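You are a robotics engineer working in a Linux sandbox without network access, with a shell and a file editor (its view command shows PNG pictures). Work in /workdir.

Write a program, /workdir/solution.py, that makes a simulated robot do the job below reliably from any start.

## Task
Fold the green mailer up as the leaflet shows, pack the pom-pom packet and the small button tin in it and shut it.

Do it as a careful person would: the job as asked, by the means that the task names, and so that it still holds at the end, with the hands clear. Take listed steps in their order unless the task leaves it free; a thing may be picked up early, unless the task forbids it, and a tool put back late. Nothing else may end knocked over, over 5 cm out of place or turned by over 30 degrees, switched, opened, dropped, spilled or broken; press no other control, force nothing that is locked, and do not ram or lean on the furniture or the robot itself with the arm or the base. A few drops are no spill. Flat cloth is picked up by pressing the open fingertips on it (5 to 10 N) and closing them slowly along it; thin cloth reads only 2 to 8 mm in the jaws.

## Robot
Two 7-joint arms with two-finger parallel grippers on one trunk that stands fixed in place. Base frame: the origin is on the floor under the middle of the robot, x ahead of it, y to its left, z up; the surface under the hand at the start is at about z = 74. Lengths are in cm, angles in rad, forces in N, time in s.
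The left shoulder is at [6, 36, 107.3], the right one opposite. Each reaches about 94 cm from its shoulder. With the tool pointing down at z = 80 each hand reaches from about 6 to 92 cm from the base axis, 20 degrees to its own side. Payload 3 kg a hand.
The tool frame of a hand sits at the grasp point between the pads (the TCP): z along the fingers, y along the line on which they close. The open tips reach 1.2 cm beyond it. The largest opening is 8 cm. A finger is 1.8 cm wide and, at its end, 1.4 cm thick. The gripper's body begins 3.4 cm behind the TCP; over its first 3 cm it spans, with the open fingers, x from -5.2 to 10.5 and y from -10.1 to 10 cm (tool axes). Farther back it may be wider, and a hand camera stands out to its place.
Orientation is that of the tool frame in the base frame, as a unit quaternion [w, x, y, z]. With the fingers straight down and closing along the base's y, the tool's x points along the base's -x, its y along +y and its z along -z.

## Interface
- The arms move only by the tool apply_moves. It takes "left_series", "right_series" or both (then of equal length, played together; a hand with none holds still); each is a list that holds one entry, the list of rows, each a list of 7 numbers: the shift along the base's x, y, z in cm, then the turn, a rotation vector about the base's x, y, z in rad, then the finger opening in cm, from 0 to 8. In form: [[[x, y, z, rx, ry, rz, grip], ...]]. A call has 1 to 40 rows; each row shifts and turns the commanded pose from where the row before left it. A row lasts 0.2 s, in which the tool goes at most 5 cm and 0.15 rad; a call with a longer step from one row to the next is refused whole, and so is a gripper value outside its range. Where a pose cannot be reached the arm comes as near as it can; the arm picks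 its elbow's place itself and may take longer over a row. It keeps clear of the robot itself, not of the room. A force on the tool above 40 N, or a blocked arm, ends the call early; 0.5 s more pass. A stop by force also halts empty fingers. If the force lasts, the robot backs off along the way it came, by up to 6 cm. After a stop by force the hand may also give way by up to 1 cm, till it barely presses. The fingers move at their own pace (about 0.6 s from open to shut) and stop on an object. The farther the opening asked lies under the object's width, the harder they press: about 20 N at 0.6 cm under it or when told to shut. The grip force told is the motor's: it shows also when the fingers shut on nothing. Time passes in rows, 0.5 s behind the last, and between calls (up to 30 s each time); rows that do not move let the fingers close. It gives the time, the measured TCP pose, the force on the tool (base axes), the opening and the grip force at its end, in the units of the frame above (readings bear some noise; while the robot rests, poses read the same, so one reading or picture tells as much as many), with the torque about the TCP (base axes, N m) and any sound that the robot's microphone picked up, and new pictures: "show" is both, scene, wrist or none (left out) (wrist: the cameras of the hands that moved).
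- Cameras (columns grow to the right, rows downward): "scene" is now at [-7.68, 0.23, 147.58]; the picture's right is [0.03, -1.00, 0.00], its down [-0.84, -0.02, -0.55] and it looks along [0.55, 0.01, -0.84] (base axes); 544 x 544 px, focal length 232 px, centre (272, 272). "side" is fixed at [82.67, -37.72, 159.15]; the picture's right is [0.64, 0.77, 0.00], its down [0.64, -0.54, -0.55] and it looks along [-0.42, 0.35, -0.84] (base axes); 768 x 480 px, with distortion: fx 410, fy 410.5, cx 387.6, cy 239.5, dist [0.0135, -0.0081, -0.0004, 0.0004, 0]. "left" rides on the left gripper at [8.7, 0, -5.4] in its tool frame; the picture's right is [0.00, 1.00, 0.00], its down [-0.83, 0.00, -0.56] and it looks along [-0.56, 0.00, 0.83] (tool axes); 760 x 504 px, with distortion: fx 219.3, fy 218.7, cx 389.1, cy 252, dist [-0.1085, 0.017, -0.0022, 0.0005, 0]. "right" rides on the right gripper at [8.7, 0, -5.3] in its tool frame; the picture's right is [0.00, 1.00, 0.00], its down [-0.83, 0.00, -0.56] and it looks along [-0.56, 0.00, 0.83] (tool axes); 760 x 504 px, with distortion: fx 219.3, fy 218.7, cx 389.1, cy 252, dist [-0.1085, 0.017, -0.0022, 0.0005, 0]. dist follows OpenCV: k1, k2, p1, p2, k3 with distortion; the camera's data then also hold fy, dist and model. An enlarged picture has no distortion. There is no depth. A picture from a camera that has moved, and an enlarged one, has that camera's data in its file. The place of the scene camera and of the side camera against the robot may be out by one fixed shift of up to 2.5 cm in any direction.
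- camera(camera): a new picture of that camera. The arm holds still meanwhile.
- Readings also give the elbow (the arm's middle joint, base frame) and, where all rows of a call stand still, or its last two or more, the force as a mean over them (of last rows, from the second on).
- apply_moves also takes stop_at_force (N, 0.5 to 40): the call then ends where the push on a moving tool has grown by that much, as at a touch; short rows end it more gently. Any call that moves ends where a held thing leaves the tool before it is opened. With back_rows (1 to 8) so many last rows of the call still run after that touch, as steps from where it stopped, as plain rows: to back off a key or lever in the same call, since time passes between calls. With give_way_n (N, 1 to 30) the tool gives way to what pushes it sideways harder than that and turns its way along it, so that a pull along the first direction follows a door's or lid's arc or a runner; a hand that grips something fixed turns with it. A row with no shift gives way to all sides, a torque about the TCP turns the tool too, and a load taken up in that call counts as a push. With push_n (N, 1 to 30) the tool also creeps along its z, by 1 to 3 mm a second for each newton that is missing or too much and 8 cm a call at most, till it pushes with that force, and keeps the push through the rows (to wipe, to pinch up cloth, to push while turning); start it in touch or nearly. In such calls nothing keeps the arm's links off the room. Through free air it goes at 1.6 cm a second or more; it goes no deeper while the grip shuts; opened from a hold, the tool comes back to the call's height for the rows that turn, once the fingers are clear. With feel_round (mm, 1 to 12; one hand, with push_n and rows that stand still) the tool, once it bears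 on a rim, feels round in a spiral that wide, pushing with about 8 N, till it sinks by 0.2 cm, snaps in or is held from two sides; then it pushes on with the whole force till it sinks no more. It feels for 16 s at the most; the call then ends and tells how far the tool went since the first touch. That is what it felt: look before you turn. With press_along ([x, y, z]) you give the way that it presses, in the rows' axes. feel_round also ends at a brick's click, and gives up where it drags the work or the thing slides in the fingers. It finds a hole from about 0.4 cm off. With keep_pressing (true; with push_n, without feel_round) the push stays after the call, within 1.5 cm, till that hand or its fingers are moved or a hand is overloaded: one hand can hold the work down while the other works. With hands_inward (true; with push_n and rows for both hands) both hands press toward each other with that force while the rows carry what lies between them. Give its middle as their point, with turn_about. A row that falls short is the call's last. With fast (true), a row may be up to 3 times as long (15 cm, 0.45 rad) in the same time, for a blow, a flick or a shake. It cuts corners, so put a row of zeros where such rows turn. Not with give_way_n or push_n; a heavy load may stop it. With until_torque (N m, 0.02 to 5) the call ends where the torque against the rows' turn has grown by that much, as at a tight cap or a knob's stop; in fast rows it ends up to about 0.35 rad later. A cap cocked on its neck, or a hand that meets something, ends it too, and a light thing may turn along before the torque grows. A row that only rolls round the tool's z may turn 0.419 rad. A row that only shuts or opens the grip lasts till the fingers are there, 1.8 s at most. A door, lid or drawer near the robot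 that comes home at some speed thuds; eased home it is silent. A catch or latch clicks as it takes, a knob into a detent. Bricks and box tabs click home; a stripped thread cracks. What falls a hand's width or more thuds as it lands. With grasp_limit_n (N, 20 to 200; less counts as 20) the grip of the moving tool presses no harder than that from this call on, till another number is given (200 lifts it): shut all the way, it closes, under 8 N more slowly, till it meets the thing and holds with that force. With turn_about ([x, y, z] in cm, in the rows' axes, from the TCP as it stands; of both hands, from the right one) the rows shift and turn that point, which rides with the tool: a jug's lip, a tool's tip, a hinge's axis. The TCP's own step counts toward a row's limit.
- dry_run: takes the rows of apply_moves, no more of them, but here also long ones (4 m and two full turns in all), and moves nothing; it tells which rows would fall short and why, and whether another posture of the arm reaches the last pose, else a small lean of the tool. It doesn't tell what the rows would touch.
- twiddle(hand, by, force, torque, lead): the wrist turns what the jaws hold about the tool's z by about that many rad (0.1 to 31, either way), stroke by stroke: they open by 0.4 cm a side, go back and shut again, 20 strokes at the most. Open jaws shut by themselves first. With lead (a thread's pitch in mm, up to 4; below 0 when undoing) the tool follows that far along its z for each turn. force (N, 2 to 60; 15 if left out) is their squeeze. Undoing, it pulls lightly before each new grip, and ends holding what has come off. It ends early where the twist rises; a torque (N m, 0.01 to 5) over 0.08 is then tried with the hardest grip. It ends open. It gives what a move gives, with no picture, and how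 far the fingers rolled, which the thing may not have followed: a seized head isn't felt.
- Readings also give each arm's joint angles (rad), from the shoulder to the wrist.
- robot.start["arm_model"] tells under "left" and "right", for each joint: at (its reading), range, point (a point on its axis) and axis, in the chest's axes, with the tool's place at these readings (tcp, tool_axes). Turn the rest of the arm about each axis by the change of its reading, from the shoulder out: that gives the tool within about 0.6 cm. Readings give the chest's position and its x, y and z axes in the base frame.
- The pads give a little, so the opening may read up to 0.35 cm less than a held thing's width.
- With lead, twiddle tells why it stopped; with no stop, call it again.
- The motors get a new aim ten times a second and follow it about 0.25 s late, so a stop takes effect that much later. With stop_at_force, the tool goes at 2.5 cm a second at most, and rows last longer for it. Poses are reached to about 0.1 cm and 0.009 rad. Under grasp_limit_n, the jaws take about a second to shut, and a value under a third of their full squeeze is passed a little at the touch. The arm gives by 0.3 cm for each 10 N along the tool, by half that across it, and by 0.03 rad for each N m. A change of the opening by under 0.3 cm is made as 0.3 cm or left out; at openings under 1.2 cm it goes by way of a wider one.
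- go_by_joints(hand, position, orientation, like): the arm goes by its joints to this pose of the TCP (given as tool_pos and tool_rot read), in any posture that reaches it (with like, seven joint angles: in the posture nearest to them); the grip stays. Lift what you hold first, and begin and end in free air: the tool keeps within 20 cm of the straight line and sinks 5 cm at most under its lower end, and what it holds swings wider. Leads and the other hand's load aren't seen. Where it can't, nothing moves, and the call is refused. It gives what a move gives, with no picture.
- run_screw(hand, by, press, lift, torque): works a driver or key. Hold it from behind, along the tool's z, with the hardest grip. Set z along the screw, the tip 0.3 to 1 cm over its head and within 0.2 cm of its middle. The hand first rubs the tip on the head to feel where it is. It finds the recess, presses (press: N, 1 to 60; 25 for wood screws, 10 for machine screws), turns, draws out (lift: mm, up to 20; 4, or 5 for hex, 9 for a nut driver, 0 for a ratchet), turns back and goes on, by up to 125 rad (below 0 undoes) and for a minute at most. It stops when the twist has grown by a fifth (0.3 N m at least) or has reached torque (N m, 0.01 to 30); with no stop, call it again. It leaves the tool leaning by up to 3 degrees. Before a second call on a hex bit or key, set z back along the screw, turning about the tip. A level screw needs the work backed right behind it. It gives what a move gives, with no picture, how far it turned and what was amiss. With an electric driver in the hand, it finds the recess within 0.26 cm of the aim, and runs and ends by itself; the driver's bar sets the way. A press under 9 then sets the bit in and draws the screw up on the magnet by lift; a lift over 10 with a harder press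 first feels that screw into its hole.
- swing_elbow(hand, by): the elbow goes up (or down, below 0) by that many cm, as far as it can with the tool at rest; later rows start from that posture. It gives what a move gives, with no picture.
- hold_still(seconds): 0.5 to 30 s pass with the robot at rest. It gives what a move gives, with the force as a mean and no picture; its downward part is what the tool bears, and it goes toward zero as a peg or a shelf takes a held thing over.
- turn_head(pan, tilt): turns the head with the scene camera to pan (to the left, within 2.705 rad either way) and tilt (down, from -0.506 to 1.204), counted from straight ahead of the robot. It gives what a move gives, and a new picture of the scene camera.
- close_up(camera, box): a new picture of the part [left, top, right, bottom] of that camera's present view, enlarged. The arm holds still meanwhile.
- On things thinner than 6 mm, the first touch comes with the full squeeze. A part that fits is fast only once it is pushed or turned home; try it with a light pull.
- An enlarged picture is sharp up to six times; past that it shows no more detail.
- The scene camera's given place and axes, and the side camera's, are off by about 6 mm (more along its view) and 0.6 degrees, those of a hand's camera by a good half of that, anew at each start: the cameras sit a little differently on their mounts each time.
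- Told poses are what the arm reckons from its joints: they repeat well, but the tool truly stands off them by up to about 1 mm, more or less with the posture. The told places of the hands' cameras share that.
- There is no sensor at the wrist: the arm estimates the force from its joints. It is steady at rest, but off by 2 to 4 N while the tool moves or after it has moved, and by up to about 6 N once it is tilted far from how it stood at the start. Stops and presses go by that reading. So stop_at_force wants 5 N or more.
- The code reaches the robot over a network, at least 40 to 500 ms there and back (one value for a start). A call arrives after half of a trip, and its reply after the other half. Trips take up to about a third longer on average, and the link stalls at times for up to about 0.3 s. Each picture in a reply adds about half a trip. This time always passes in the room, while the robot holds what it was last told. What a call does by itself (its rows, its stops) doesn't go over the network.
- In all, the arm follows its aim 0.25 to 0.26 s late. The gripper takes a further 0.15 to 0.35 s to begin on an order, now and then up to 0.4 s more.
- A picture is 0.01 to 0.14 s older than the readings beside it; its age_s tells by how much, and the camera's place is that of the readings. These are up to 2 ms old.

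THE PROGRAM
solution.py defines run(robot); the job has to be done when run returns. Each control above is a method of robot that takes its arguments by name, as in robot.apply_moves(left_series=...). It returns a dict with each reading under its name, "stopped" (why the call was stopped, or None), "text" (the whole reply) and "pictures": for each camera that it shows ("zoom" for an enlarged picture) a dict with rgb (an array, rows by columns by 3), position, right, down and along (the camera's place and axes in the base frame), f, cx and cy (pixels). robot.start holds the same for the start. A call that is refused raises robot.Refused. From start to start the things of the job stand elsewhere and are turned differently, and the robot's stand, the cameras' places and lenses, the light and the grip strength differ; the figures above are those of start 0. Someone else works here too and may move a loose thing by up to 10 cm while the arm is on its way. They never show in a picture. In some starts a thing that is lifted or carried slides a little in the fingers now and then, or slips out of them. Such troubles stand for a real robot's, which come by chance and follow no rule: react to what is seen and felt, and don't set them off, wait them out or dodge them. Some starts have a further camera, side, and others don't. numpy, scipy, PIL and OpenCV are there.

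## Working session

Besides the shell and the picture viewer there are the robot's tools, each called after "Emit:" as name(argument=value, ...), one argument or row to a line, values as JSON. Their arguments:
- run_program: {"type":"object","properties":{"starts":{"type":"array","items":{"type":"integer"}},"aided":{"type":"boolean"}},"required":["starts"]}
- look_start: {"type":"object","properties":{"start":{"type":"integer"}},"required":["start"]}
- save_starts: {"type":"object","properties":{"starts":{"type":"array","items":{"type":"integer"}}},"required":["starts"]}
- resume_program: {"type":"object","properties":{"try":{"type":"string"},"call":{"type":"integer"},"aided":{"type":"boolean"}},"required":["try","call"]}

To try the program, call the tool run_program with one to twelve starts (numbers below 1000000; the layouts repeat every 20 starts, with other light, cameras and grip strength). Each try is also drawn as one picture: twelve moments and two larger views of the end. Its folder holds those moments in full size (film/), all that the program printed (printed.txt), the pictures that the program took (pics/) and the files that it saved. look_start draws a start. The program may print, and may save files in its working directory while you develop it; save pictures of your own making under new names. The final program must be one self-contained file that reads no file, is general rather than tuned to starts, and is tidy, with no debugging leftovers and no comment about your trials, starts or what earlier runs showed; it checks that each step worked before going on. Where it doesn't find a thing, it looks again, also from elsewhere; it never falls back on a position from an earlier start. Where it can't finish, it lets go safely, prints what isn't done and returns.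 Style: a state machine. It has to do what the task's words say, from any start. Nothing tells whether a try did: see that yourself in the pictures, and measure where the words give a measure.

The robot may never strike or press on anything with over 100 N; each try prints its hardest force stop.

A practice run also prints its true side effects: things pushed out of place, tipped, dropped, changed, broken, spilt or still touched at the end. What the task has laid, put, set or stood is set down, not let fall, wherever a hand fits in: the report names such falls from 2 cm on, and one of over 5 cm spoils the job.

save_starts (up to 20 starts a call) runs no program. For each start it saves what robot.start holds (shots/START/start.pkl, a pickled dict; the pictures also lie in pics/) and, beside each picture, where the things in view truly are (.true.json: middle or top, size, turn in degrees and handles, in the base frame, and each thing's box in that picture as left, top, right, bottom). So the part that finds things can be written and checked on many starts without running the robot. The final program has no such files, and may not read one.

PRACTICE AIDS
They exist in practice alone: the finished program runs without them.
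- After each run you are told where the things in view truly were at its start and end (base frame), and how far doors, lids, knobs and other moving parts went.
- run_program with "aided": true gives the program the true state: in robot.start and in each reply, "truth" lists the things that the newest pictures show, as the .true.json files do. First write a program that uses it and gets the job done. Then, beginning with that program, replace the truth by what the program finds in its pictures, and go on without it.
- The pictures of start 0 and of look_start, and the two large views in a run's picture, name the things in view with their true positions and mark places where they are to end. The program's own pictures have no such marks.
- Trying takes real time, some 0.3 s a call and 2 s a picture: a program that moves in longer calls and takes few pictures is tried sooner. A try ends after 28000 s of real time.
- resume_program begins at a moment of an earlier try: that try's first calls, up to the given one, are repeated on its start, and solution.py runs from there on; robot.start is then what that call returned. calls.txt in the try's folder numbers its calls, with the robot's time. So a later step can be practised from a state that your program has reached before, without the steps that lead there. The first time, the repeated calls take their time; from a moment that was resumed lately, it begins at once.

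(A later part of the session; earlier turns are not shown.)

View /workdir/runs/077_start58/film.png

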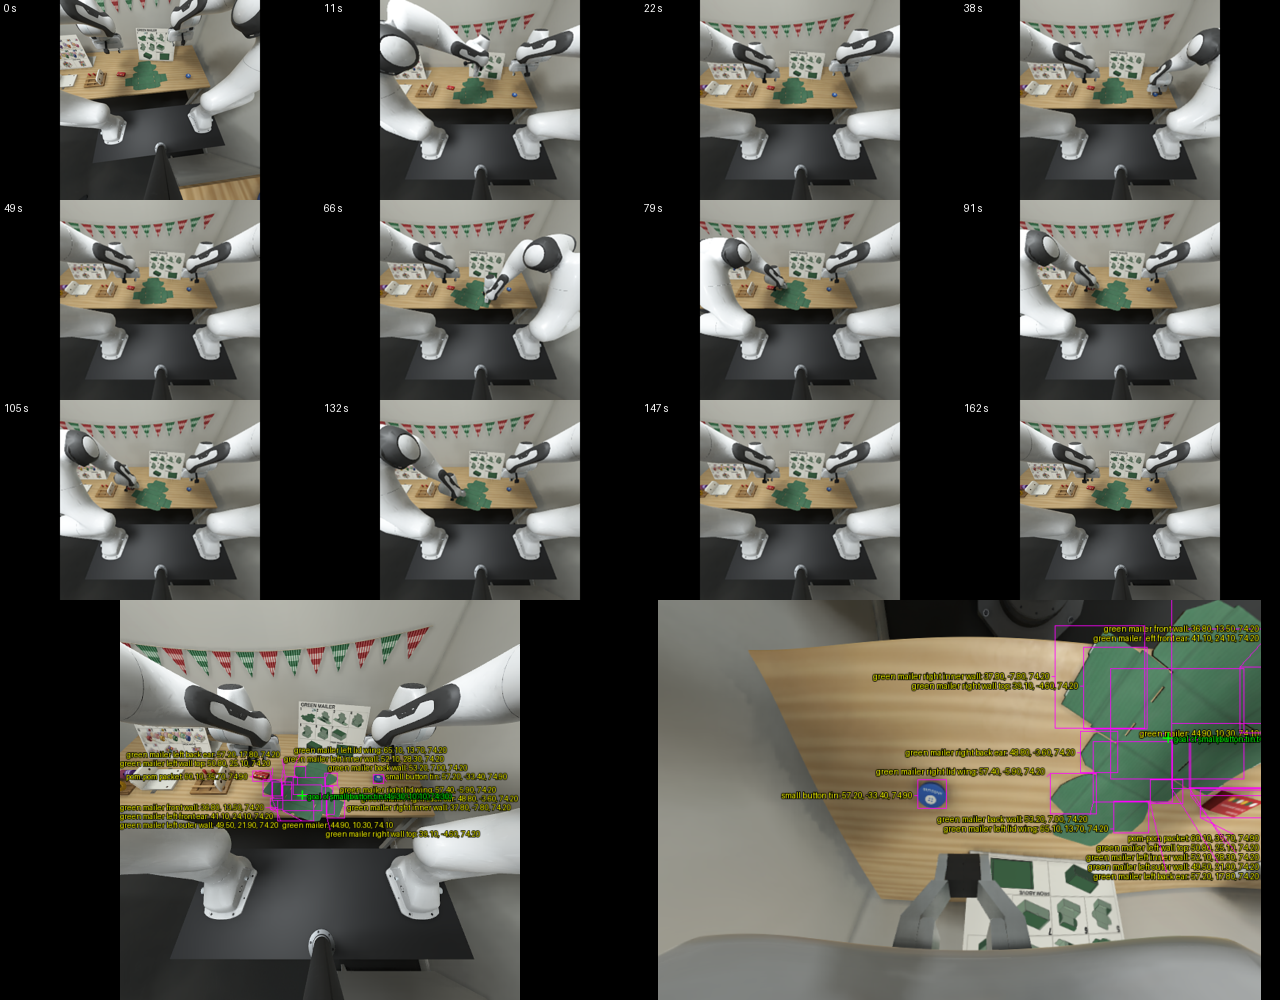

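```bash
cd /workdir; wc -l src/*; cat src/1_geometry.py src/2_vision.py
```

```text
  181 src/1_geometry.py
  296 src/2_vision.py
  158 src/3_arms.py
  240 src/4_strokes.py
  107 src/5_pushing.py
  143 src/6_cell.py
  351 src/7_job.py
 1476 total
"""Fold the green mailer, pack the pom-pom packet and the button tin in it, and shut it.

Lengths are in cm and angles in degrees. The mailer's own frame has its origin under the middle
of the base, x toward the lid and y to the left. Strokes are written in that frame for the left
hand (side +1) and are mirrored for the right one (side -1).
"""
from collections import Counter, namedtuple
from contextlib import suppress
from dataclasses import dataclass, field, replace
from functools import partial

import cv2
import numpy as np
from scipy.optimize import least_squares, minimize
from scipy.spatial.transform import Rotation

LEFT, RIGHT = 1, -1
HAND = {LEFT: "left", RIGHT: "right"}


class Trouble(Exception):
    """A step did not go as it should."""


class Dropped(Trouble):
    """What a hand held has left it."""


# ---------------------------------------------------------------- geometry

def vec(*values):
    return np.array(values, float)


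def cos_sin(angle):
    return np.cos(np.radians(angle)), np.sin(np.radians(angle))


def wrap(angle):
    return (angle + 180) % 360 - 180


def turn(axis, angle):
    return Rotation.from_rotvec(vec(*axis) * np.radians(angle)).as_matrix()


def rotvec(matrix):
    return Rotation.from_matrix(matrix).as_rotvec()


def lean(toward, by, camera):
    """A hand whose top leans toward one azimuth, with its camera standing toward another."""
    c, s = cos_sin(toward)
    return turn((-s, c, 0), by) @ turn((0, 0, 1), camera) @ np.diag([1.0, -1.0, -1.0])


class Pose(namedtuple("Pose", "p R grip")):
    """The TCP's place, the tool's axes and the opening (None keeps it)."""

    def shifted(self, x=0.0, y=0.0, z=0.0):
        return self._replace(p=self.p + vec(x, y, z))

    def opened(self, grip):
        return self._replace(grip=grip)


def tip_at(point, R, grip=None, tip=(0, 0, 1.2)):
    """The pose that puts a point of the fingers, given in tool axes, at a place."""
    return Pose(vec(*point) - R @ vec(*tip), R, grip)


@dataclass(frozen=True)
class Frame:
    """A place and a heading on the table."""
    x: float
    y: float
    z: float
    yaw: float

    @property
    def R(self):
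        return turn((0, 0, 1), self.yaw)

    def world(self, points):
        return np.asarray(points, float) @ self.R.T + vec(self.x, self.y, self.z)

    def local(self, points):
        return (np.asarray(points, float) - vec(self.x, self.y, self.z)) @ self.R

    def pose(self, side, pose):
        """A left-hand pose in this frame, as the hand on that side takes it."""
        mirror = np.diag([1.0, side, 1.0])
        return Pose(self.world(mirror @ pose.p), self.R @ mirror @ pose.R @ mirror, pose.grip)

    def off(self, other):
        """How far the two frames are apart, at a hand's width from their origins."""
        return np.hypot(self.x - other.x, self.y - other.y) + 0.2 * abs(wrap(self.yaw - other.yaw))


# ---------------------------------------------------------------- the mailer's card

CARD = 0.3
WALL_X, WALL_TOP, SIDE_Y = 5.65, 6.6, 9.32
CENTRE = vec(5, 0, 0)  # of the flat blank's weight
LID_HINGE, LID_LENGTH = vec(5.8, 0, 6.45), 10.97
Panel = namedtuple("Panel", "parent hinge outward corners")


def cut_panels():
    """The blank: each panel with its parent, its hinge and its outline as it lies flat."""
    def both(half):
        return half + [(x, -y) for x, y in reversed(half)]

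    notch = [(-11.87 + 1.1 * c, 1.1 * s) for c, s in map(cos_sin, (15, 45, 70, 90))]
    corner = map(cos_sin, (0, 22, 45, 68, 90))
    ear = [(11.7, 8.99), (11.55, 11.85), (10.1, 14.25), (6.45, 14.25), (6.0, 13.9), (5.95, 8.99)]
    wing = [(22.4, 8.2), (20.5, 13.65), (17.0, 13.65), (16.1, 13.1), (14.4, 11.9), (13.4, 10.9),
            (12.8, 10.0), (12.35, 8.9), (12.3, 8.2)]
    panels = {
        "base": (None, (0, 0), (1, 0), both([(-5.65, 9.32), (5.65, 9.32)])),
        "front": ("base", (-5.65, 0), (-1, 0), both(notch + [(-11.87, 9.05), (-5.65, 9.05)])),
        "back": ("base", (5.65, 0), (1, 0), both([(5.65, 9.05), (11.95, 9.05)])),
        "lid": ("back", (11.95, 0), (1, 0), both([(11.95, 8.3), (22.92, 8.3)])),
        "flap": ("lid", (22.92, 0), (1, 0), both([(22.92, 7.8)] + [(26.2 + 2.42 * s, 5.38 + 2.42 * c) for c, s in corner])),
    }
    for s, name in HAND.items():
        for part, parent, y, corners in (
                ("front ear", "front", 8.99, [(-x, y) for x, y in ear]),
                ("back ear", "back", 8.99, ear),
                ("wing", "lid", 8.2, wing),
                ("outer", "base", 9.32, [(-5.85, 9.32), (-5.85, 15.63), (5.85, 15.63), (5.85, 9.32)]),
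                ("top", name + " outer", 15.63, [(-5.4, 15.63), (-5.4, 16.31), (5.4, 16.31), (5.4, 15.63)]),
                ("inner", name + " top", 16.31, [(-5.4, 16.31), (-5.1, 22.5), (5.1, 22.5), (5.4, 16.31)])):
            panels[f"{name} {part}"] = (parent, (0, s * y), (0, s), [(a, s * b) for a, b in corners])
    return {name: Panel(parent, vec(*hinge, 0), vec(*outward, 0), np.array([(x, y, 0.0) for x, y in corners]))
            for name, (parent, hinge, outward, corners) in panels.items()}


def along_rim(corners, step=0.5):
    """Points round an outline, each with the outward normal of its edge."""
    ahead = np.roll(corners, -1, 0)
    sense = np.sign(np.cross(corners, ahead)[:, 2].sum())
    points, normals = [], []
    for a, b in zip(corners, ahead):
        length = np.linalg.norm(b - a)
        count = int(length / step) + 1
        points += [a + (b - a) * (i + 0.5) / count for i in range(count)]
        normals += [np.cross(b - a, vec(0, 0, sense)) / length] * count
    return np.array(points), np.array(normals)


PANELS = cut_panels()
RIMS = {name: along_rim(panel.corners) for name, panel in PANELS.items()}


@dataclass(frozen=True)
class Mailer(Frame):
    """Where the mailer is and how far each of its creases is folded."""
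    folds: dict = field(default_factory=dict)

    def folded(self, folds):
        return replace(self, folds={**self.folds, **folds})

    def placements(self):
        """For each panel, the turn and shift that take it from the flat blank to where it is."""
        placed = {"base": (self.R, vec(self.x, self.y, self.z + CARD / 2))}
        for name, (parent, hinge, outward, _) in PANELS.items():
            if parent and self.folds.get(name):
                R, t = placed[parent]
                fold = turn((outward[1], -outward[0], 0), self.folds[name])
                placed[name] = R @ fold, t + R @ (hinge - fold @ hinge)
            elif parent:
                placed[name] = placed[parent]
        return placed

    def faces(self, eye):
        """The same, for the face of each panel that is seen from a point."""
        return {name: (R, t + R[:, 2] * np.sign(R[:, 2] @ (eye - t)) * CARD / 2)
                for name, (R, t) in self.placements().items()}


# ---------------------------------------------------------------- pictures

HEAD_MOUNT, HAND_MOUNT = vec(2, 2, 2, 0.7, 0.7, 0.7), vec(0.35, 0.35, 1, 0.35, 0.35, 0.35)  # how far off they may sit


class View:
    """A picture with its camera, put right by a shift (cm) and a turn (degrees) in its own axes."""

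    def __init__(self, picture, mount=None):
        self.picture, self.mount = picture, mount
        self.rgb = np.asarray(picture["rgb"])
        self.eye = vec(*picture["position"])
        self.axes = np.array([picture["right"], picture["down"], picture["along"]], float)
        if mount is not None:
            self.eye = self.eye + mount[:3] @ self.axes
            self.axes = Rotation.from_rotvec(np.radians(mount[3:])).as_matrix().T @ self.axes
        self.focal = vec(picture["f"], picture.get("fy", picture["f"]))
        self.centre = vec(picture["cx"], picture["cy"]) - 0.5

    def project(self, points):
        local = (np.asarray(points, float) - self.eye) @ self.axes.T
        x, y = np.moveaxis(local[..., :2] / np.maximum(local[..., 2:], 1e-3), -1, 0)
        if self.picture.get("dist") is not None:
            k1, k2, p1, p2, k3 = self.picture["dist"]
            r2 = np.minimum(x * x + y * y, 8)
            k = 1 + r2 * (k1 + r2 * (k2 + r2 * k3))
            x, y = x * k + 2 * p1 * x * y + p2 * (r2 + 2 * x * x), y * k + p1 * (r2 + 2 * y * y) + 2 * p2 * x * y
        return np.stack([x, y], -1) * self.focal + self.centre

    def pixel_size(self, point):
        return np.linalg.norm(point - self.eye) / self.focal[0]

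    def smooth(self):
        return cv2.GaussianBlur(self.rgb.astype(np.float32), (0, 0), 0.7)


def sample(image, pixels):
    pixels = np.clip(pixels, -9999, 9999).astype(np.float32)
    return cv2.remap(image, pixels[..., 0], pixels[..., 1], cv2.INTER_LINEAR)


def is_green(rgb):
    r, g, b = np.moveaxis(rgb, -1, 0)
    return (g > 1.2 * r + 3) & (g > 1.08 * b + 2)


def is_wood(rgb):
    r, g, b = np.moveaxis(rgb, -1, 0)
    return (r > 1.3 * b + 8) & (r > g)


def is_red(rgb):
    r, g, b = np.moveaxis(rgb, -1, 0)
    return (r > 1.45 * g + 8) & (g - b < 0.28 * (r - g))


def is_blue(rgb):
    r, g, b = np.moveaxis(rgb, -1, 0)
    return (b > 1.2 * r + 8) & (b > 1.1 * g + 2)


def disc(radius):
    size = 2 * max(1, int(round(radius))) + 1
    return cv2.getStructuringElement(cv2.MORPH_ELLIPSE, (size, size))


def fill(shape, polygons):
    mask = np.zeros(shape, np.uint8)
    for polygon in polygons:
        cv2.fillPoly(mask, [np.int32(np.round(np.clip(polygon, -9999, 9999) * 16))], 1, shift=4)
    return mask


class Chart:
    """A grid over the table; its rows run along x and its columns along y."""

    def __init__(self, step, x=(12, 110), y=(-70, 70)):
        self.step, self.origin = step, vec(x[0], y[0])
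        self.x, self.y = np.meshgrid(np.arange(*x, step), np.arange(*y, step), indexing="ij")

    def of(self, view, z, image=None):
        """What a view shows on the level z, as from straight above."""
        points = np.stack([self.x, self.y, np.full_like(self.x, z)], -1)
        return sample(view.smooth() if image is None else image, view.project(points))

    def cells(self, points):
        return ((np.asarray(points)[..., :2] - self.origin) / self.step)[..., ::-1]

    def place(self, cell):
        return vec(*cell)[::-1] * self.step + self.origin


# ---------------------------------------------------------------- finding the mailer

def silhouette(view, mailer):
    return fill(view.rgb.shape[:2], [view.project(PANELS[name].corners @ R.T + t)
                                     for name, (R, t) in mailer.faces(view.eye).items()])


def match_coarsely(view, mailer, yaws):
    """The mailer moved to where its silhouette, cast on the table, covers the green best."""
    chart = Chart(0.6, (-15, 150), (-90, 90))
    score = chart.of(view, mailer.z + CARD, np.where(is_green(view.smooth()), 1, -1).astype(np.float32))
    best = (-np.inf, mailer)
    for yaw in yaws:
        guess = replace(mailer, yaw=yaw)
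        shadows = []
        for name, (R, t) in guess.placements().items():
            rays = PANELS[name].corners @ R.T + t - view.eye
            shadows.append(chart.cells(view.eye + rays * (mailer.z + CARD - view.eye[2]) / rays[:, 2:]))
        low, high = np.floor(np.vstack(shadows).min(0)), np.vstack(shadows).max(0)
        stencil = fill(np.int32(high - low + 2)[::-1], [s - low for s in shadows]).astype(np.float32)
        _, value, _, cell = cv2.minMaxLoc(cv2.matchTemplate(score, stencil, cv2.TM_CCORR))
        if value > best[0]:
            dy, dx = (vec(*cell) - low) * chart.step
            best = value, replace(guess, x=guess.x + dx, y=guess.y + dy)
    return best[1]


def scan_creases(view, mailer, creases):
    """Set each crease to the angle at which the model covers the green and meets its cut edges best."""
    smooth, size = view.smooth(), view.pixel_size(mailer.world(CENTRE))
    green = is_green(smooth).astype(np.uint8)
    worth = np.where(green, 1, np.where(is_wood(smooth), -1, -0.3)) * size ** 2
    flutes = cv2.GaussianBlur(np.float32(cv2.morphologyEx(green, cv2.MORPH_CLOSE, disc(0.35 / size)) > green),
                              (0, 0), 0.2 / size)

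    def score(guess):
        points, normals = (np.vstack(part) for part in zip(*(
            (RIMS[name][0] @ R.T + t, RIMS[name][1] @ R.T) for name, (R, t) in guess.placements().items())))
        facing = ((view.eye - points) * normals).sum(1) > 0
        return (worth * silhouette(view, guess)).sum() + 2 * sample(flutes, view.project(points[None]))[0] @ facing

    for name in creases:
        expected = mailer.folds.get(name, 0)
        best = max(range(-42, 100, 3), key=lambda angle: score(mailer.folded({name: angle})) - 0.02 * abs(angle - expected))
        mailer = mailer.folded({name: best})
    return mailer


def rim_pixels(view, mailer, chosen):
    faces = mailer.faces(view.eye)
    return view.project(np.vstack([RIMS[name][0][which] @ faces[name][0].T + faces[name][1]
                                   for name, which in chosen.items()]))


def find_edges(view, mailer, reach):
    """Pair the points of the model's silhouette with the nearest end of the green.

    Gives the points chosen on each panel, the pixels found, the directions searched and the
    share of the silhouette that was found, of as much as nothing hides.
    """
    covered, smooth = silhouette(view, mailer).astype(np.float32), view.smooth()
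    steps = np.arange(-reach - 2.5, reach + 2.6, 0.5)
    green, greenness = is_green(smooth).astype(np.float32), smooth[..., 1] - smooth[..., 0]
    size = vec(*covered.shape[::-1])
    chosen, found, ways, total = {}, [], [], 0
    for name, (R, t) in mailer.faces(view.eye).items():
        points, normals = RIMS[name]
        pixels = view.project(points @ R.T + t)
        along = view.project((points + 0.2 * np.cross(normals, (0, 0, 1))) @ R.T + t) - pixels
        outward = view.project((points + 0.2 * normals) @ R.T + t) - pixels
        way = along[:, ::-1] * (1, -1) / (np.linalg.norm(along, axis=1, keepdims=True) + 1e-9)
        way *= np.where((way * outward).sum(1, keepdims=True) < 0, -1, 1)
        beyond = pixels[:, None] + way[:, None] * vec(1.6, 3, 5)[:, None]
        outer = (sample(covered, beyond).max(1) < 0.5) & ((pixels > 8) & (pixels < size - 8)).all(1)
        line = pixels[:, None] + way[:, None] * steps[:, None]
        inside = sample(green, line) > 0.5
        ends = inside[:, :-9] & inside[:, 2:-7] & inside[:, 4:-5] & ~inside[:, 5:-4] & ~inside[:, 7:-2]
        nearest = np.where(ends, abs(steps[4:-5]), np.inf).argmin(1)
        good = outer & ends.any(1)
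        window = nearest[:, None] + np.arange(9)
        drop = np.take_along_axis(np.maximum(-np.diff(sample(greenness, line)), 0), window, 1) + 1e-6
        offset = (drop * (steps[window] + 0.25)).sum(1) / drop.sum(1)
        open_to_view = inside[:, -1] | is_wood(sample(smooth, line[:, :1])[:, 0])
        chosen[name], total = good, total + (good | outer & open_to_view).sum()
        found.append((pixels + way * offset[:, None])[good])
        ways.append(way[good])
    found = np.vstack(found)
    return chosen, found, np.vstack(ways), len(found) / max(total, 1)


def fit_edges(pictures, mailer, creases=(), mount=None, loose_mount=None, move=True):
    """Fit the mailer's place, some of its creases and, if it is loose, the camera's mount.

    Gives the mailer, the mount and the share of the silhouette that lies on an edge.
    """
    mount = np.zeros(6) if mount is None else mount
    spread = np.r_[np.full(3, 20 if move else 1e-3), np.full(len(creases), 4.0),
                   np.full(6, 1e-3) if loose_mount is None else loose_mount]
    free = spread > 0.01
    belief = np.r_[np.full(3, 0.5), np.full(len(creases), 1.0), np.full(6, 3.0)][free]

    def unpack(values):
        change = np.zeros(len(spread))
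        change[free] = values * spread[free]
        folds = {name: mailer.folds.get(name, 0) + d for name, d in zip(creases, change[3:])}
        moved = replace(mailer, x=mailer.x + change[0], y=mailer.y + change[1], yaw=wrap(mailer.yaw + change[2]))
        return moved.folded(folds), mount + change[-6:]

    def misses(values, pairs, usual):
        guess, shift = unpack(values)
        gaps = np.concatenate([((rim_pixels(View(picture, shift), guess, chosen) - found) * ways).sum(1)
                               for picture, (chosen, found, ways, _) in zip(pictures, pairs)])
        return np.r_[np.sign(gaps) * usual * np.sqrt(np.log1p((gaps / usual) ** 2)), belief * values]

    values = np.zeros(free.sum())
    for reach in (1.6, 0.9, 0.5, 0.35):
        guess, shift = unpack(values)
        views = [View(picture, shift) for picture in pictures]
        pairs = [find_edges(view, guess, max(2, reach / view.pixel_size(guess.world((0, 0, 0))))) for view in views]
        if min(len(pair[1]) for pair in pairs) < 30:
            return guess, shift, 0.0
        values = least_squares(misses, values, args=(pairs, 0.4 + reach), x_scale="jac", max_nfev=12).x
    return (*unpack(values), min(pair[3] for pair in pairs))


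def fit_mailer(view, mailer, creases):
    """The mailer's place and the angles of some creases, and how well they fit."""
    for _ in range(2 if creases else 1):
        mailer, _, share = fit_edges([view.picture], scan_creases(view, mailer, creases), creases, view.mount)
    return mailer, share


# ---------------------------------------------------------------- the table and the things to pack

Item = namedtuple("Item", "name side colour outline band width spot")
PACKET = Item("pom-pom packet", LEFT, is_red, vec((4.25, 2.4), (-4.25, 2.4), (-4.25, -2.4), (4.25, -2.4)),
              band=(0.5, 2.1), width=4.8, spot=(-0.6, 2.9))
TIN = Item("button tin", RIGHT, is_blue, 2.7 * vec(*map(cos_sin, range(0, 360, 15))),
           band=(1.8, 2.3), width=5.3, spot=(-1.2, -3.2))


def woodiness(chart, view, mailer):
    """How like the table round the mailer each cell is, from 0 to about 1; NaN on the mailer."""
    top = chart.of(view, mailer.z)
    card = cv2.dilate(chart.of(view, mailer.z, silhouette(view, mailer)), disc(1 / chart.step))
    ring = cv2.dilate(card, disc(4 / chart.step)) > card
    light = top.sum(-1)
    usual_light = np.percentile(light[ring], 70)
    warmth = (top[..., 0] - top[..., 2]) / np.maximum(light, usual_light / 1.5)
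    return np.where(card, np.nan, warmth / np.percentile(warmth[ring], 65))


def find_table_edge(view, mailer):
    """The x of the table's near edge, from a view that looks toward the robot; or None."""
    x, y, _ = mailer.world(CENTRE)
    chart = Chart(0.1, (14, x + 2), (y - 32, y + 32))
    profile = np.nanmedian(woodiness(chart, view, mailer), 1)
    off = np.flatnonzero(profile < 0.55)
    return float(chart.x[off[-1], 0]) if len(off) and off[-1] < len(profile) - 30 else None


def find_far_limit(view, mailer, edge):
    """The x up to which the middle of the table is free."""
    chart = Chart(0.5, (edge + 2, edge + 60), (-26, 26))
    taken = (woodiness(chart, view, mailer) < 0.55).astype(np.uint8)
    taken = cv2.morphologyEx(taken, cv2.MORPH_OPEN, np.ones((3, 25), np.uint8))
    return float(chart.x[(taken > 0) & (chart.x > edge + 25)].min(initial=edge + 60))


def item_silhouette(view, item, place):
    corners = [place.world(np.c_[item.outline, np.full(len(item.outline), z)]) for z in item.band]
    return cv2.convexHull(view.project(np.vstack(corners)).astype(np.float32))[:, 0]


def find_item(view, item, level, edge, near=None):
    """Where the item lies flat on a level: the patch of its colour that fits its shape, or None."""
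    chart = Chart(0.25, (edge - 2, edge + 48), (-58, 58))
    coloured = item.colour(view.smooth()).astype(np.uint8)
    count, patches, stats, centres = cv2.connectedComponentsWithStats(
        cv2.morphologyEx(chart.of(view, level + item.band[1], coloured), cv2.MORPH_CLOSE, disc(5)))
    area = cv2.contourArea(np.float32(item.outline)) / chart.step ** 2
    fits = []
    for patch in range(1, count):
        if not 0.3 < stats[patch, cv2.CC_STAT_AREA] / area < 2.5:
            continue
        guess = Frame(*chart.place(centres[patch]), level, 0.0)
        if near is None or np.hypot(guess.x - near.x, guess.y - near.y) < 3:
            cells = np.argwhere(patches == patch) * chart.step + chart.origin
            pixels = view.project(np.c_[cells, np.full(len(cells), level + item.band[1])])
            fits.append(fit_item(view, item, guess, cv2.convexHull(pixels.astype(np.float32))[:, 0]))
    overlap, place = max(fits, key=lambda fit: fit[0], default=(0, None))
    return place if overlap > 0.6 else None


def fit_item(view, item, guess, hull):
    def mismatch(values):
        model = item_silhouette(view, item, Frame(values[0], values[1], guess.z, 20 * values[2]))
        common = cv2.intersectConvexConvex(model, hull)[0]
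        return -common / (cv2.contourArea(model) + cv2.contourArea(hull) - common)

    start = min((vec(guess.x, guess.y, yaw / 20) for yaw in range(-90, 90, 10)), key=mismatch)
    best = minimize(mismatch, start, method="Nelder-Mead",
                    options={"initial_simplex": start + np.r_[np.zeros((1, 3)), np.eye(3) / 2], "xatol": 0.01})
    return -best.fun, Frame(best.x[0], best.x[1], guess.z, (20 * best.x[2] + 90) % 180 - 90)
```

```bash
cd /workdir; cat src/3_arms.py src/5_pushing.py
```

```text
# ---------------------------------------------------------------- the arms

class Arms:
    """Moves the hands through poses and keeps the latest readings."""

    def __init__(self, robot):
        self.robot, self.reading = robot, robot.start
        self.model = robot.start["arm_model"]
        self.aim = {side: self.pose(side) for side in HAND}
        self.clicks = 0

    def call(self, control, **arguments):
        try:
            self.reading = getattr(self.robot, control)(**arguments)
        except self.robot.Refused as refusal:
            raise Trouble(f"the robot refused a move: {refusal}") from None
        self.clicks += sum(line.count("click") for line in self.reading["text"].splitlines() if line.startswith("heard"))

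    def read(self, side, name):
        return np.asarray(self.reading[f"{HAND[side]}_{name}"], float)

    def pose(self, side):
        R = Rotation.from_quat(np.roll(self.read(side, "tool_rot"), -1)).as_matrix()
        return Pose(self.read(side, "tool_pos"), R, float(np.clip(self.read(side, "opening"), 0, 8)))

    def force(self, side):
        return self.read(side, "contact_force")

    def take_stock(self, side):
        self.aim[side] = self.pose(side).opened(self.aim[side].grip)

    def wait(self, seconds):
        self.call("hold_still", seconds=seconds)

    def rows_through(self, paths, speed, spin):
        """Cut the paths into rows; gives for each hand the rows and the poses that they reach."""
        rows, poses = {side: [] for side in paths}, {side: [self.aim[side]] for side in paths}
        for goals in zip(*paths.values()):
            legs = {side: (poses[side][-1], goal) for side, goal in zip(paths, goals)}
            steps = {side: np.r_[b.p - a.p, rotvec(b.R @ a.R.T)] for side, (a, b) in legs.items()}
            count = max(max(np.linalg.norm(d[:3]) / speed, np.linalg.norm(d[3:]) / spin) for d in steps.values())
            count = max(1, int(np.ceil(count - 1e-6)))
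            for side, (a, b) in legs.items():
                grip, step = float(a.grip if b.grip is None else b.grip), steps[side] / count
                rows[side] += [[*map(float, step), grip]] * count
                poses[side] += [Pose(a.p + step[:3] * i, Rotation.from_rotvec(step[3:] * i).as_matrix() @ a.R, grip)
                                for i in range(1, count + 1)]
        return rows, poses

    def move_both(self, paths, speed=3.0, spin=0.14, **options):
        """Play paths of equal length, at most so many cm and rad a row. True if a touch ended them."""
        rows, poses = self.rows_through(paths, speed, spin)
        for first in range(0, len(next(iter(rows.values()))), 40):
            series = {f"{HAND[side]}_series": [rows[side][first:first + 40]] for side in paths}
            self.call("apply_moves", **series, **options)
            for side in paths:
                self.aim[side] = poses[side][:first + 41][-1]
            stop = self.reading["stopped"]
            if stop:
                for side in HAND if "limit" in stop else paths:
                    self.take_stock(side)
                if "left the tool" in stop:
                    raise Dropped(stop)
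                if "stop_at_force" in options:
                    return True
                raise Trouble(stop)
            for side in paths:
                if f"{HAND[side]} hand out of reach" in self.reading["text"]:
                    wanted = self.aim[side]
                    self.take_stock(side)
                    if np.linalg.norm(self.aim[side].p - wanted.p) > 1.5:
                        raise Trouble(f"the {HAND[side]} hand can't reach")
        if any(abs(self.read(side, "opening") - self.aim[side].grip) > 0.3 and self.read(side, "grip_force") < 10
               for side in paths):
            self.wait(0.7)
        return False

    def move(self, side, *path, **options):
        return self.move_both({side: path}, **options)

    def work_to(self, side, pose, **options):
        """Move on to a pose, though card that slides between the fingers is told as a loss."""
        for _ in range(8):
            with suppress(Dropped):
                return self.move(side, pose, **options)
        return self.move(side, pose, **options)

    def open(self, side, grip, **options):
        self.work_to(side, self.aim[side].opened(grip), **options)

    def forward(self, side, joints):
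        """The tool's place and axes in the chest's frame, and their derivatives by the joints."""
        model = self.model[HAND[side]]
        R, t, points, axes = np.eye(3), np.zeros(3), [], []
        for point, axis, change in zip(np.array(model["point"]), np.array(model["axis"]), joints - model["at"]):
            points.append(R @ point + t)
            axes.append(R @ axis)
            link = Rotation.from_rotvec(axis * change).as_matrix()
            R, t = R @ link, t + R @ (point - link @ point)
        p = R @ model["tcp"] + t
        return p, R @ np.transpose(model["tool_axes"]), np.r_[np.cross(axes, p - points).T, np.transpose(axes) * 30]

    def posture(self, side, pose, like):
        """Joint angles near the given ones that reach a pose; the shoulder stays if it can."""
        chest = np.array(self.reading["chest axes"])
        p, R = chest @ (pose.p - self.reading["chest position"]), chest @ pose.R
        low, high = np.transpose(self.model[HAND[side]]["range"])
        joints = np.radians(vec(*like))
        for step in range(120):
            at, axes, slopes = self.forward(side, joints)
            miss = np.r_[p - at, rotvec(R @ axes.T) * 30]
            if np.linalg.norm(miss) < 0.02:
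                break
            slopes[:, 0] *= step >= 60
            change = slopes.T @ np.linalg.solve(slopes @ slopes.T + np.eye(6), miss * min(1, 6 / np.linalg.norm(miss)))
            joints = np.clip(joints + change, low + 0.05, high - 0.05)
        return joints

    def swing(self, side, pose, like):
        """Go to a pose in free air by the joints, into a posture like the given one."""
        joints = self.posture(side, pose, like)
        for _ in range(3):
            self.call("go_by_joints", hand=HAND[side], position=pose.p.tolist(), like=joints.tolist(),
                      orientation=np.roll(Rotation.from_matrix(pose.R).as_quat(), 1).tolist())
            self.take_stock(side)
            if np.linalg.norm(self.aim[side].p - pose.p) < 0.5:
                return
        raise Trouble(f"the {HAND[side]} arm can't take its posture")

    def press(self, side, pose, newtons):
        """Come down on a pose that just touches, and bear on it with a steady force."""
        def sag(force):
            return pose.R @ (vec(0.02, 0.02, 0.032) * (force @ pose.R))

        self.move(side, pose.shifted(z=0.8), speed=1.5)
        self.wait(0.5)
        idle, wanted = self.force(side), vec(0, 0, newtons)
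        self.move(side, pose, pose.shifted(*-0.75 * sag(wanted)), speed=0.2)
        for _ in range(4):
            missing = wanted - (self.force(side) - idle)
            if abs(missing).max() < 2:
                break
            self.move(side, self.aim[side].shifted(*-0.8 * sag(missing)), speed=0.15)
        if self.force(side)[2] - idle[2] < newtons / 2:
            raise Trouble(f"the {HAND[side]} hand found nothing to bear on")

    def hover(self, side, gap):
        """Feel for the surface just under the hand, then hold the fingertips that far above it."""
        if not self.move(side, self.aim[side].shifted(z=-2.5), speed=0.1, stop_at_force=6):
            raise Trouble("no table under the hand")
        wanted = self.pose(side).p[2] + gap
        self.move(side, self.aim[side].shifted(z=gap + 0.3), speed=0.3)
        for _ in range(4):
            miss = wanted - self.pose(side).p[2]
            if abs(miss) < 0.03:
                break
            self.move(side, self.aim[side].shifted(z=0.85 * miss), speed=0.1)

# ---------------------------------------------------------------- pushing the flat blank

Table = namedtuple("Table", "z edge far")
Push = namedtuple("Push", "track normal result")
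GYRATION = 13.3  # how far from its centre the blank's friction acts
FINGERS = 1.45  # half the width of the shut fingertips


def flat(points):
    """Places on the table as complex numbers."""
    return np.asarray(points)[..., 0] + 1j * np.asarray(points)[..., 1]


def straight_edges():
    """Where a fingertip fits against the blank's outline: places from its centre, and inward normals."""
    outlines = [np.float32(panel.corners[:, :2]) for panel in PANELS.values()]

    def on_card(z):
        return any(cv2.pointPolygonTest(outline, (z.real, z.imag), False) >= 0 for outline in outlines)

    rim = [(p, n) for points, normals in RIMS.values() for p, n in zip(flat(points), flat(normals))]
    fit = [(p, n) for p, n in rim if all(on_card(p + n * complex(-0.2, aside)) for aside in (-1.6, 1.6))
           and not any(on_card(p + n * complex(out, aside)) for out in (0.4, 2, 4.5) for aside in (-2, 0, 2))]
    places, normals = np.array(fit[::3]).T
    return places - flat(CENTRE), -normals


class PushPlanner:
    """Searches for pushes of one finger that bring the blank square to the table's near edge.

    A push in a fixed direction of the blank moves it along an arc. States are the place of the
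    blank's centre and its heading, both as complex numbers.
    """

    def __init__(self, table):
        self.table = table
        places, normals = straight_edges()
        place, normal, skew, length = np.broadcast_arrays(
            places[:, None, None], normals[:, None, None], np.radians([-9, 0, 9])[:, None], vec(1.5, 3, 5, 8, 12, 17))
        force = normal * np.exp(1j * skew)
        rate = (np.conj(place) * force).imag / GYRATION ** 2 + 1e-9
        travel = length / abs(force + 1j * rate * place)
        keep = abs(rate * travel) < np.radians(48)
        self.place, self.normal, self.length = place[keep], normal[keep], length[keep]
        self.pivot, self.angle = (1j * force / rate)[keep], (rate * travel)[keep]
        corners = np.vstack([panel.corners for panel in PANELS.values()])
        self.hull = flat(cv2.convexHull(np.float32(corners[:, :2]))[:, 0]) - flat(CENTRE)

    def distance(self, centre, heading):
        """How far a state is from those in which the front wall overhangs."""
        base, yaw = centre - flat(CENTRE) * heading, abs(np.angle(heading))
        ahead = np.maximum(abs(base.real - self.table.edge - 8.6) - 0.6, 0)
        return np.sqrt(ahead ** 2 + np.maximum(abs(base.imag) - 4, 0) ** 2 + (GYRATION * np.maximum(yaw - 0.1, 0)) ** 2)

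    def trespass(self, centre, heading, things):
        """By how much the blank comes too near the edge, the back of the table or other things."""
        hull = centre[:, None] + heading[:, None] * self.hull
        worst = np.maximum.reduce([self.table.edge + 7 - centre.real, hull.real.max(1) - self.table.far + 2,
                                   abs(hull.imag).max(1) - 40])
        for thing in things:
            worst = np.maximum(worst, 6.5 - abs(hull - thing).min(1))
        return np.maximum(worst, 0)

    def carried(self, points, share):
        return self.pivot + (points - self.pivot) * np.exp(1j * self.angle * share)

    def successors(self, centre, heading):
        finger = self.place - FINGERS * self.normal
        track = centre[:, None] + heading[:, None] * np.array(
            [finger - self.normal, self.carried(finger, 0.5), self.carried(finger, 1)])[:, None]
        free = ((track.real > self.table.edge + 2.5) & (track.real < min(self.table.far - 11.5, 74))
                & (abs(track.imag) < 33)).all(0)
        state, push = np.nonzero(free)
        return (state, push, centre[state] + heading[state] * self.carried(0, 1)[push],
                heading[state] * np.exp(1j * self.angle[push]))

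    def plan(self, mailer, things):
        """The first push of the best series, or None if none gains anything."""
        centre, heading = np.array([flat(mailer.world(CENTRE))]), np.exp(1j * np.radians([mailer.yaw]))
        start = centre[0], heading[0]
        first, spent, best = None, np.zeros(1), (4 * self.distance(*start) + 20, None)
        for _ in range(10):
            allowed = self.trespass(centre, heading, things)
            state, push, centre, heading = self.successors(centre, heading)
            first, spent = push if first is None else first[state], spent[state] + 5 + 0.3 * self.length[push]
            left = self.distance(centre, heading)
            order = np.argsort(spent + 2 * left)
            order = order[self.trespass(centre[order], heading[order], things) <= allowed[state[order]]]
            cell = np.round(centre[order] / 1.5) + 1000 * np.round(np.angle(heading[order]) / 0.1)
            order = order[np.sort(np.unique(cell, return_index=True)[1])[:80]]
            if not len(order):
                break
            centre, heading, first, spent, left = (a[order] for a in (centre, heading, first, spent, left))
            cost = spent + 4 * left + 6 * (left > 0)
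            best = min(best, (cost.min(), first[cost.argmin()]), key=lambda option: option[0])
            if spent.min() + 5 > best[0]:
                break
        return None if best[1] is None else self.describe(best[1], mailer, *start)

    def describe(self, push, mailer, centre, heading):
        finger = self.place - FINGERS * self.normal
        track = [(finger - 1.2 * self.normal)[push]] + [self.carried(finger, s)[push] for s in np.linspace(0, 1, 7)]
        base = centre + heading * self.carried(-flat(CENTRE), 1)[push]
        result = replace(mailer, x=base.real, y=base.imag, yaw=wrap(mailer.yaw + np.degrees(self.angle[push])))
        normal = np.degrees(np.angle(heading * self.normal[push]) + self.angle[push] / 2)
        return Push([(z.real, z.imag) for z in centre + heading * np.array(track)], normal, result)
```

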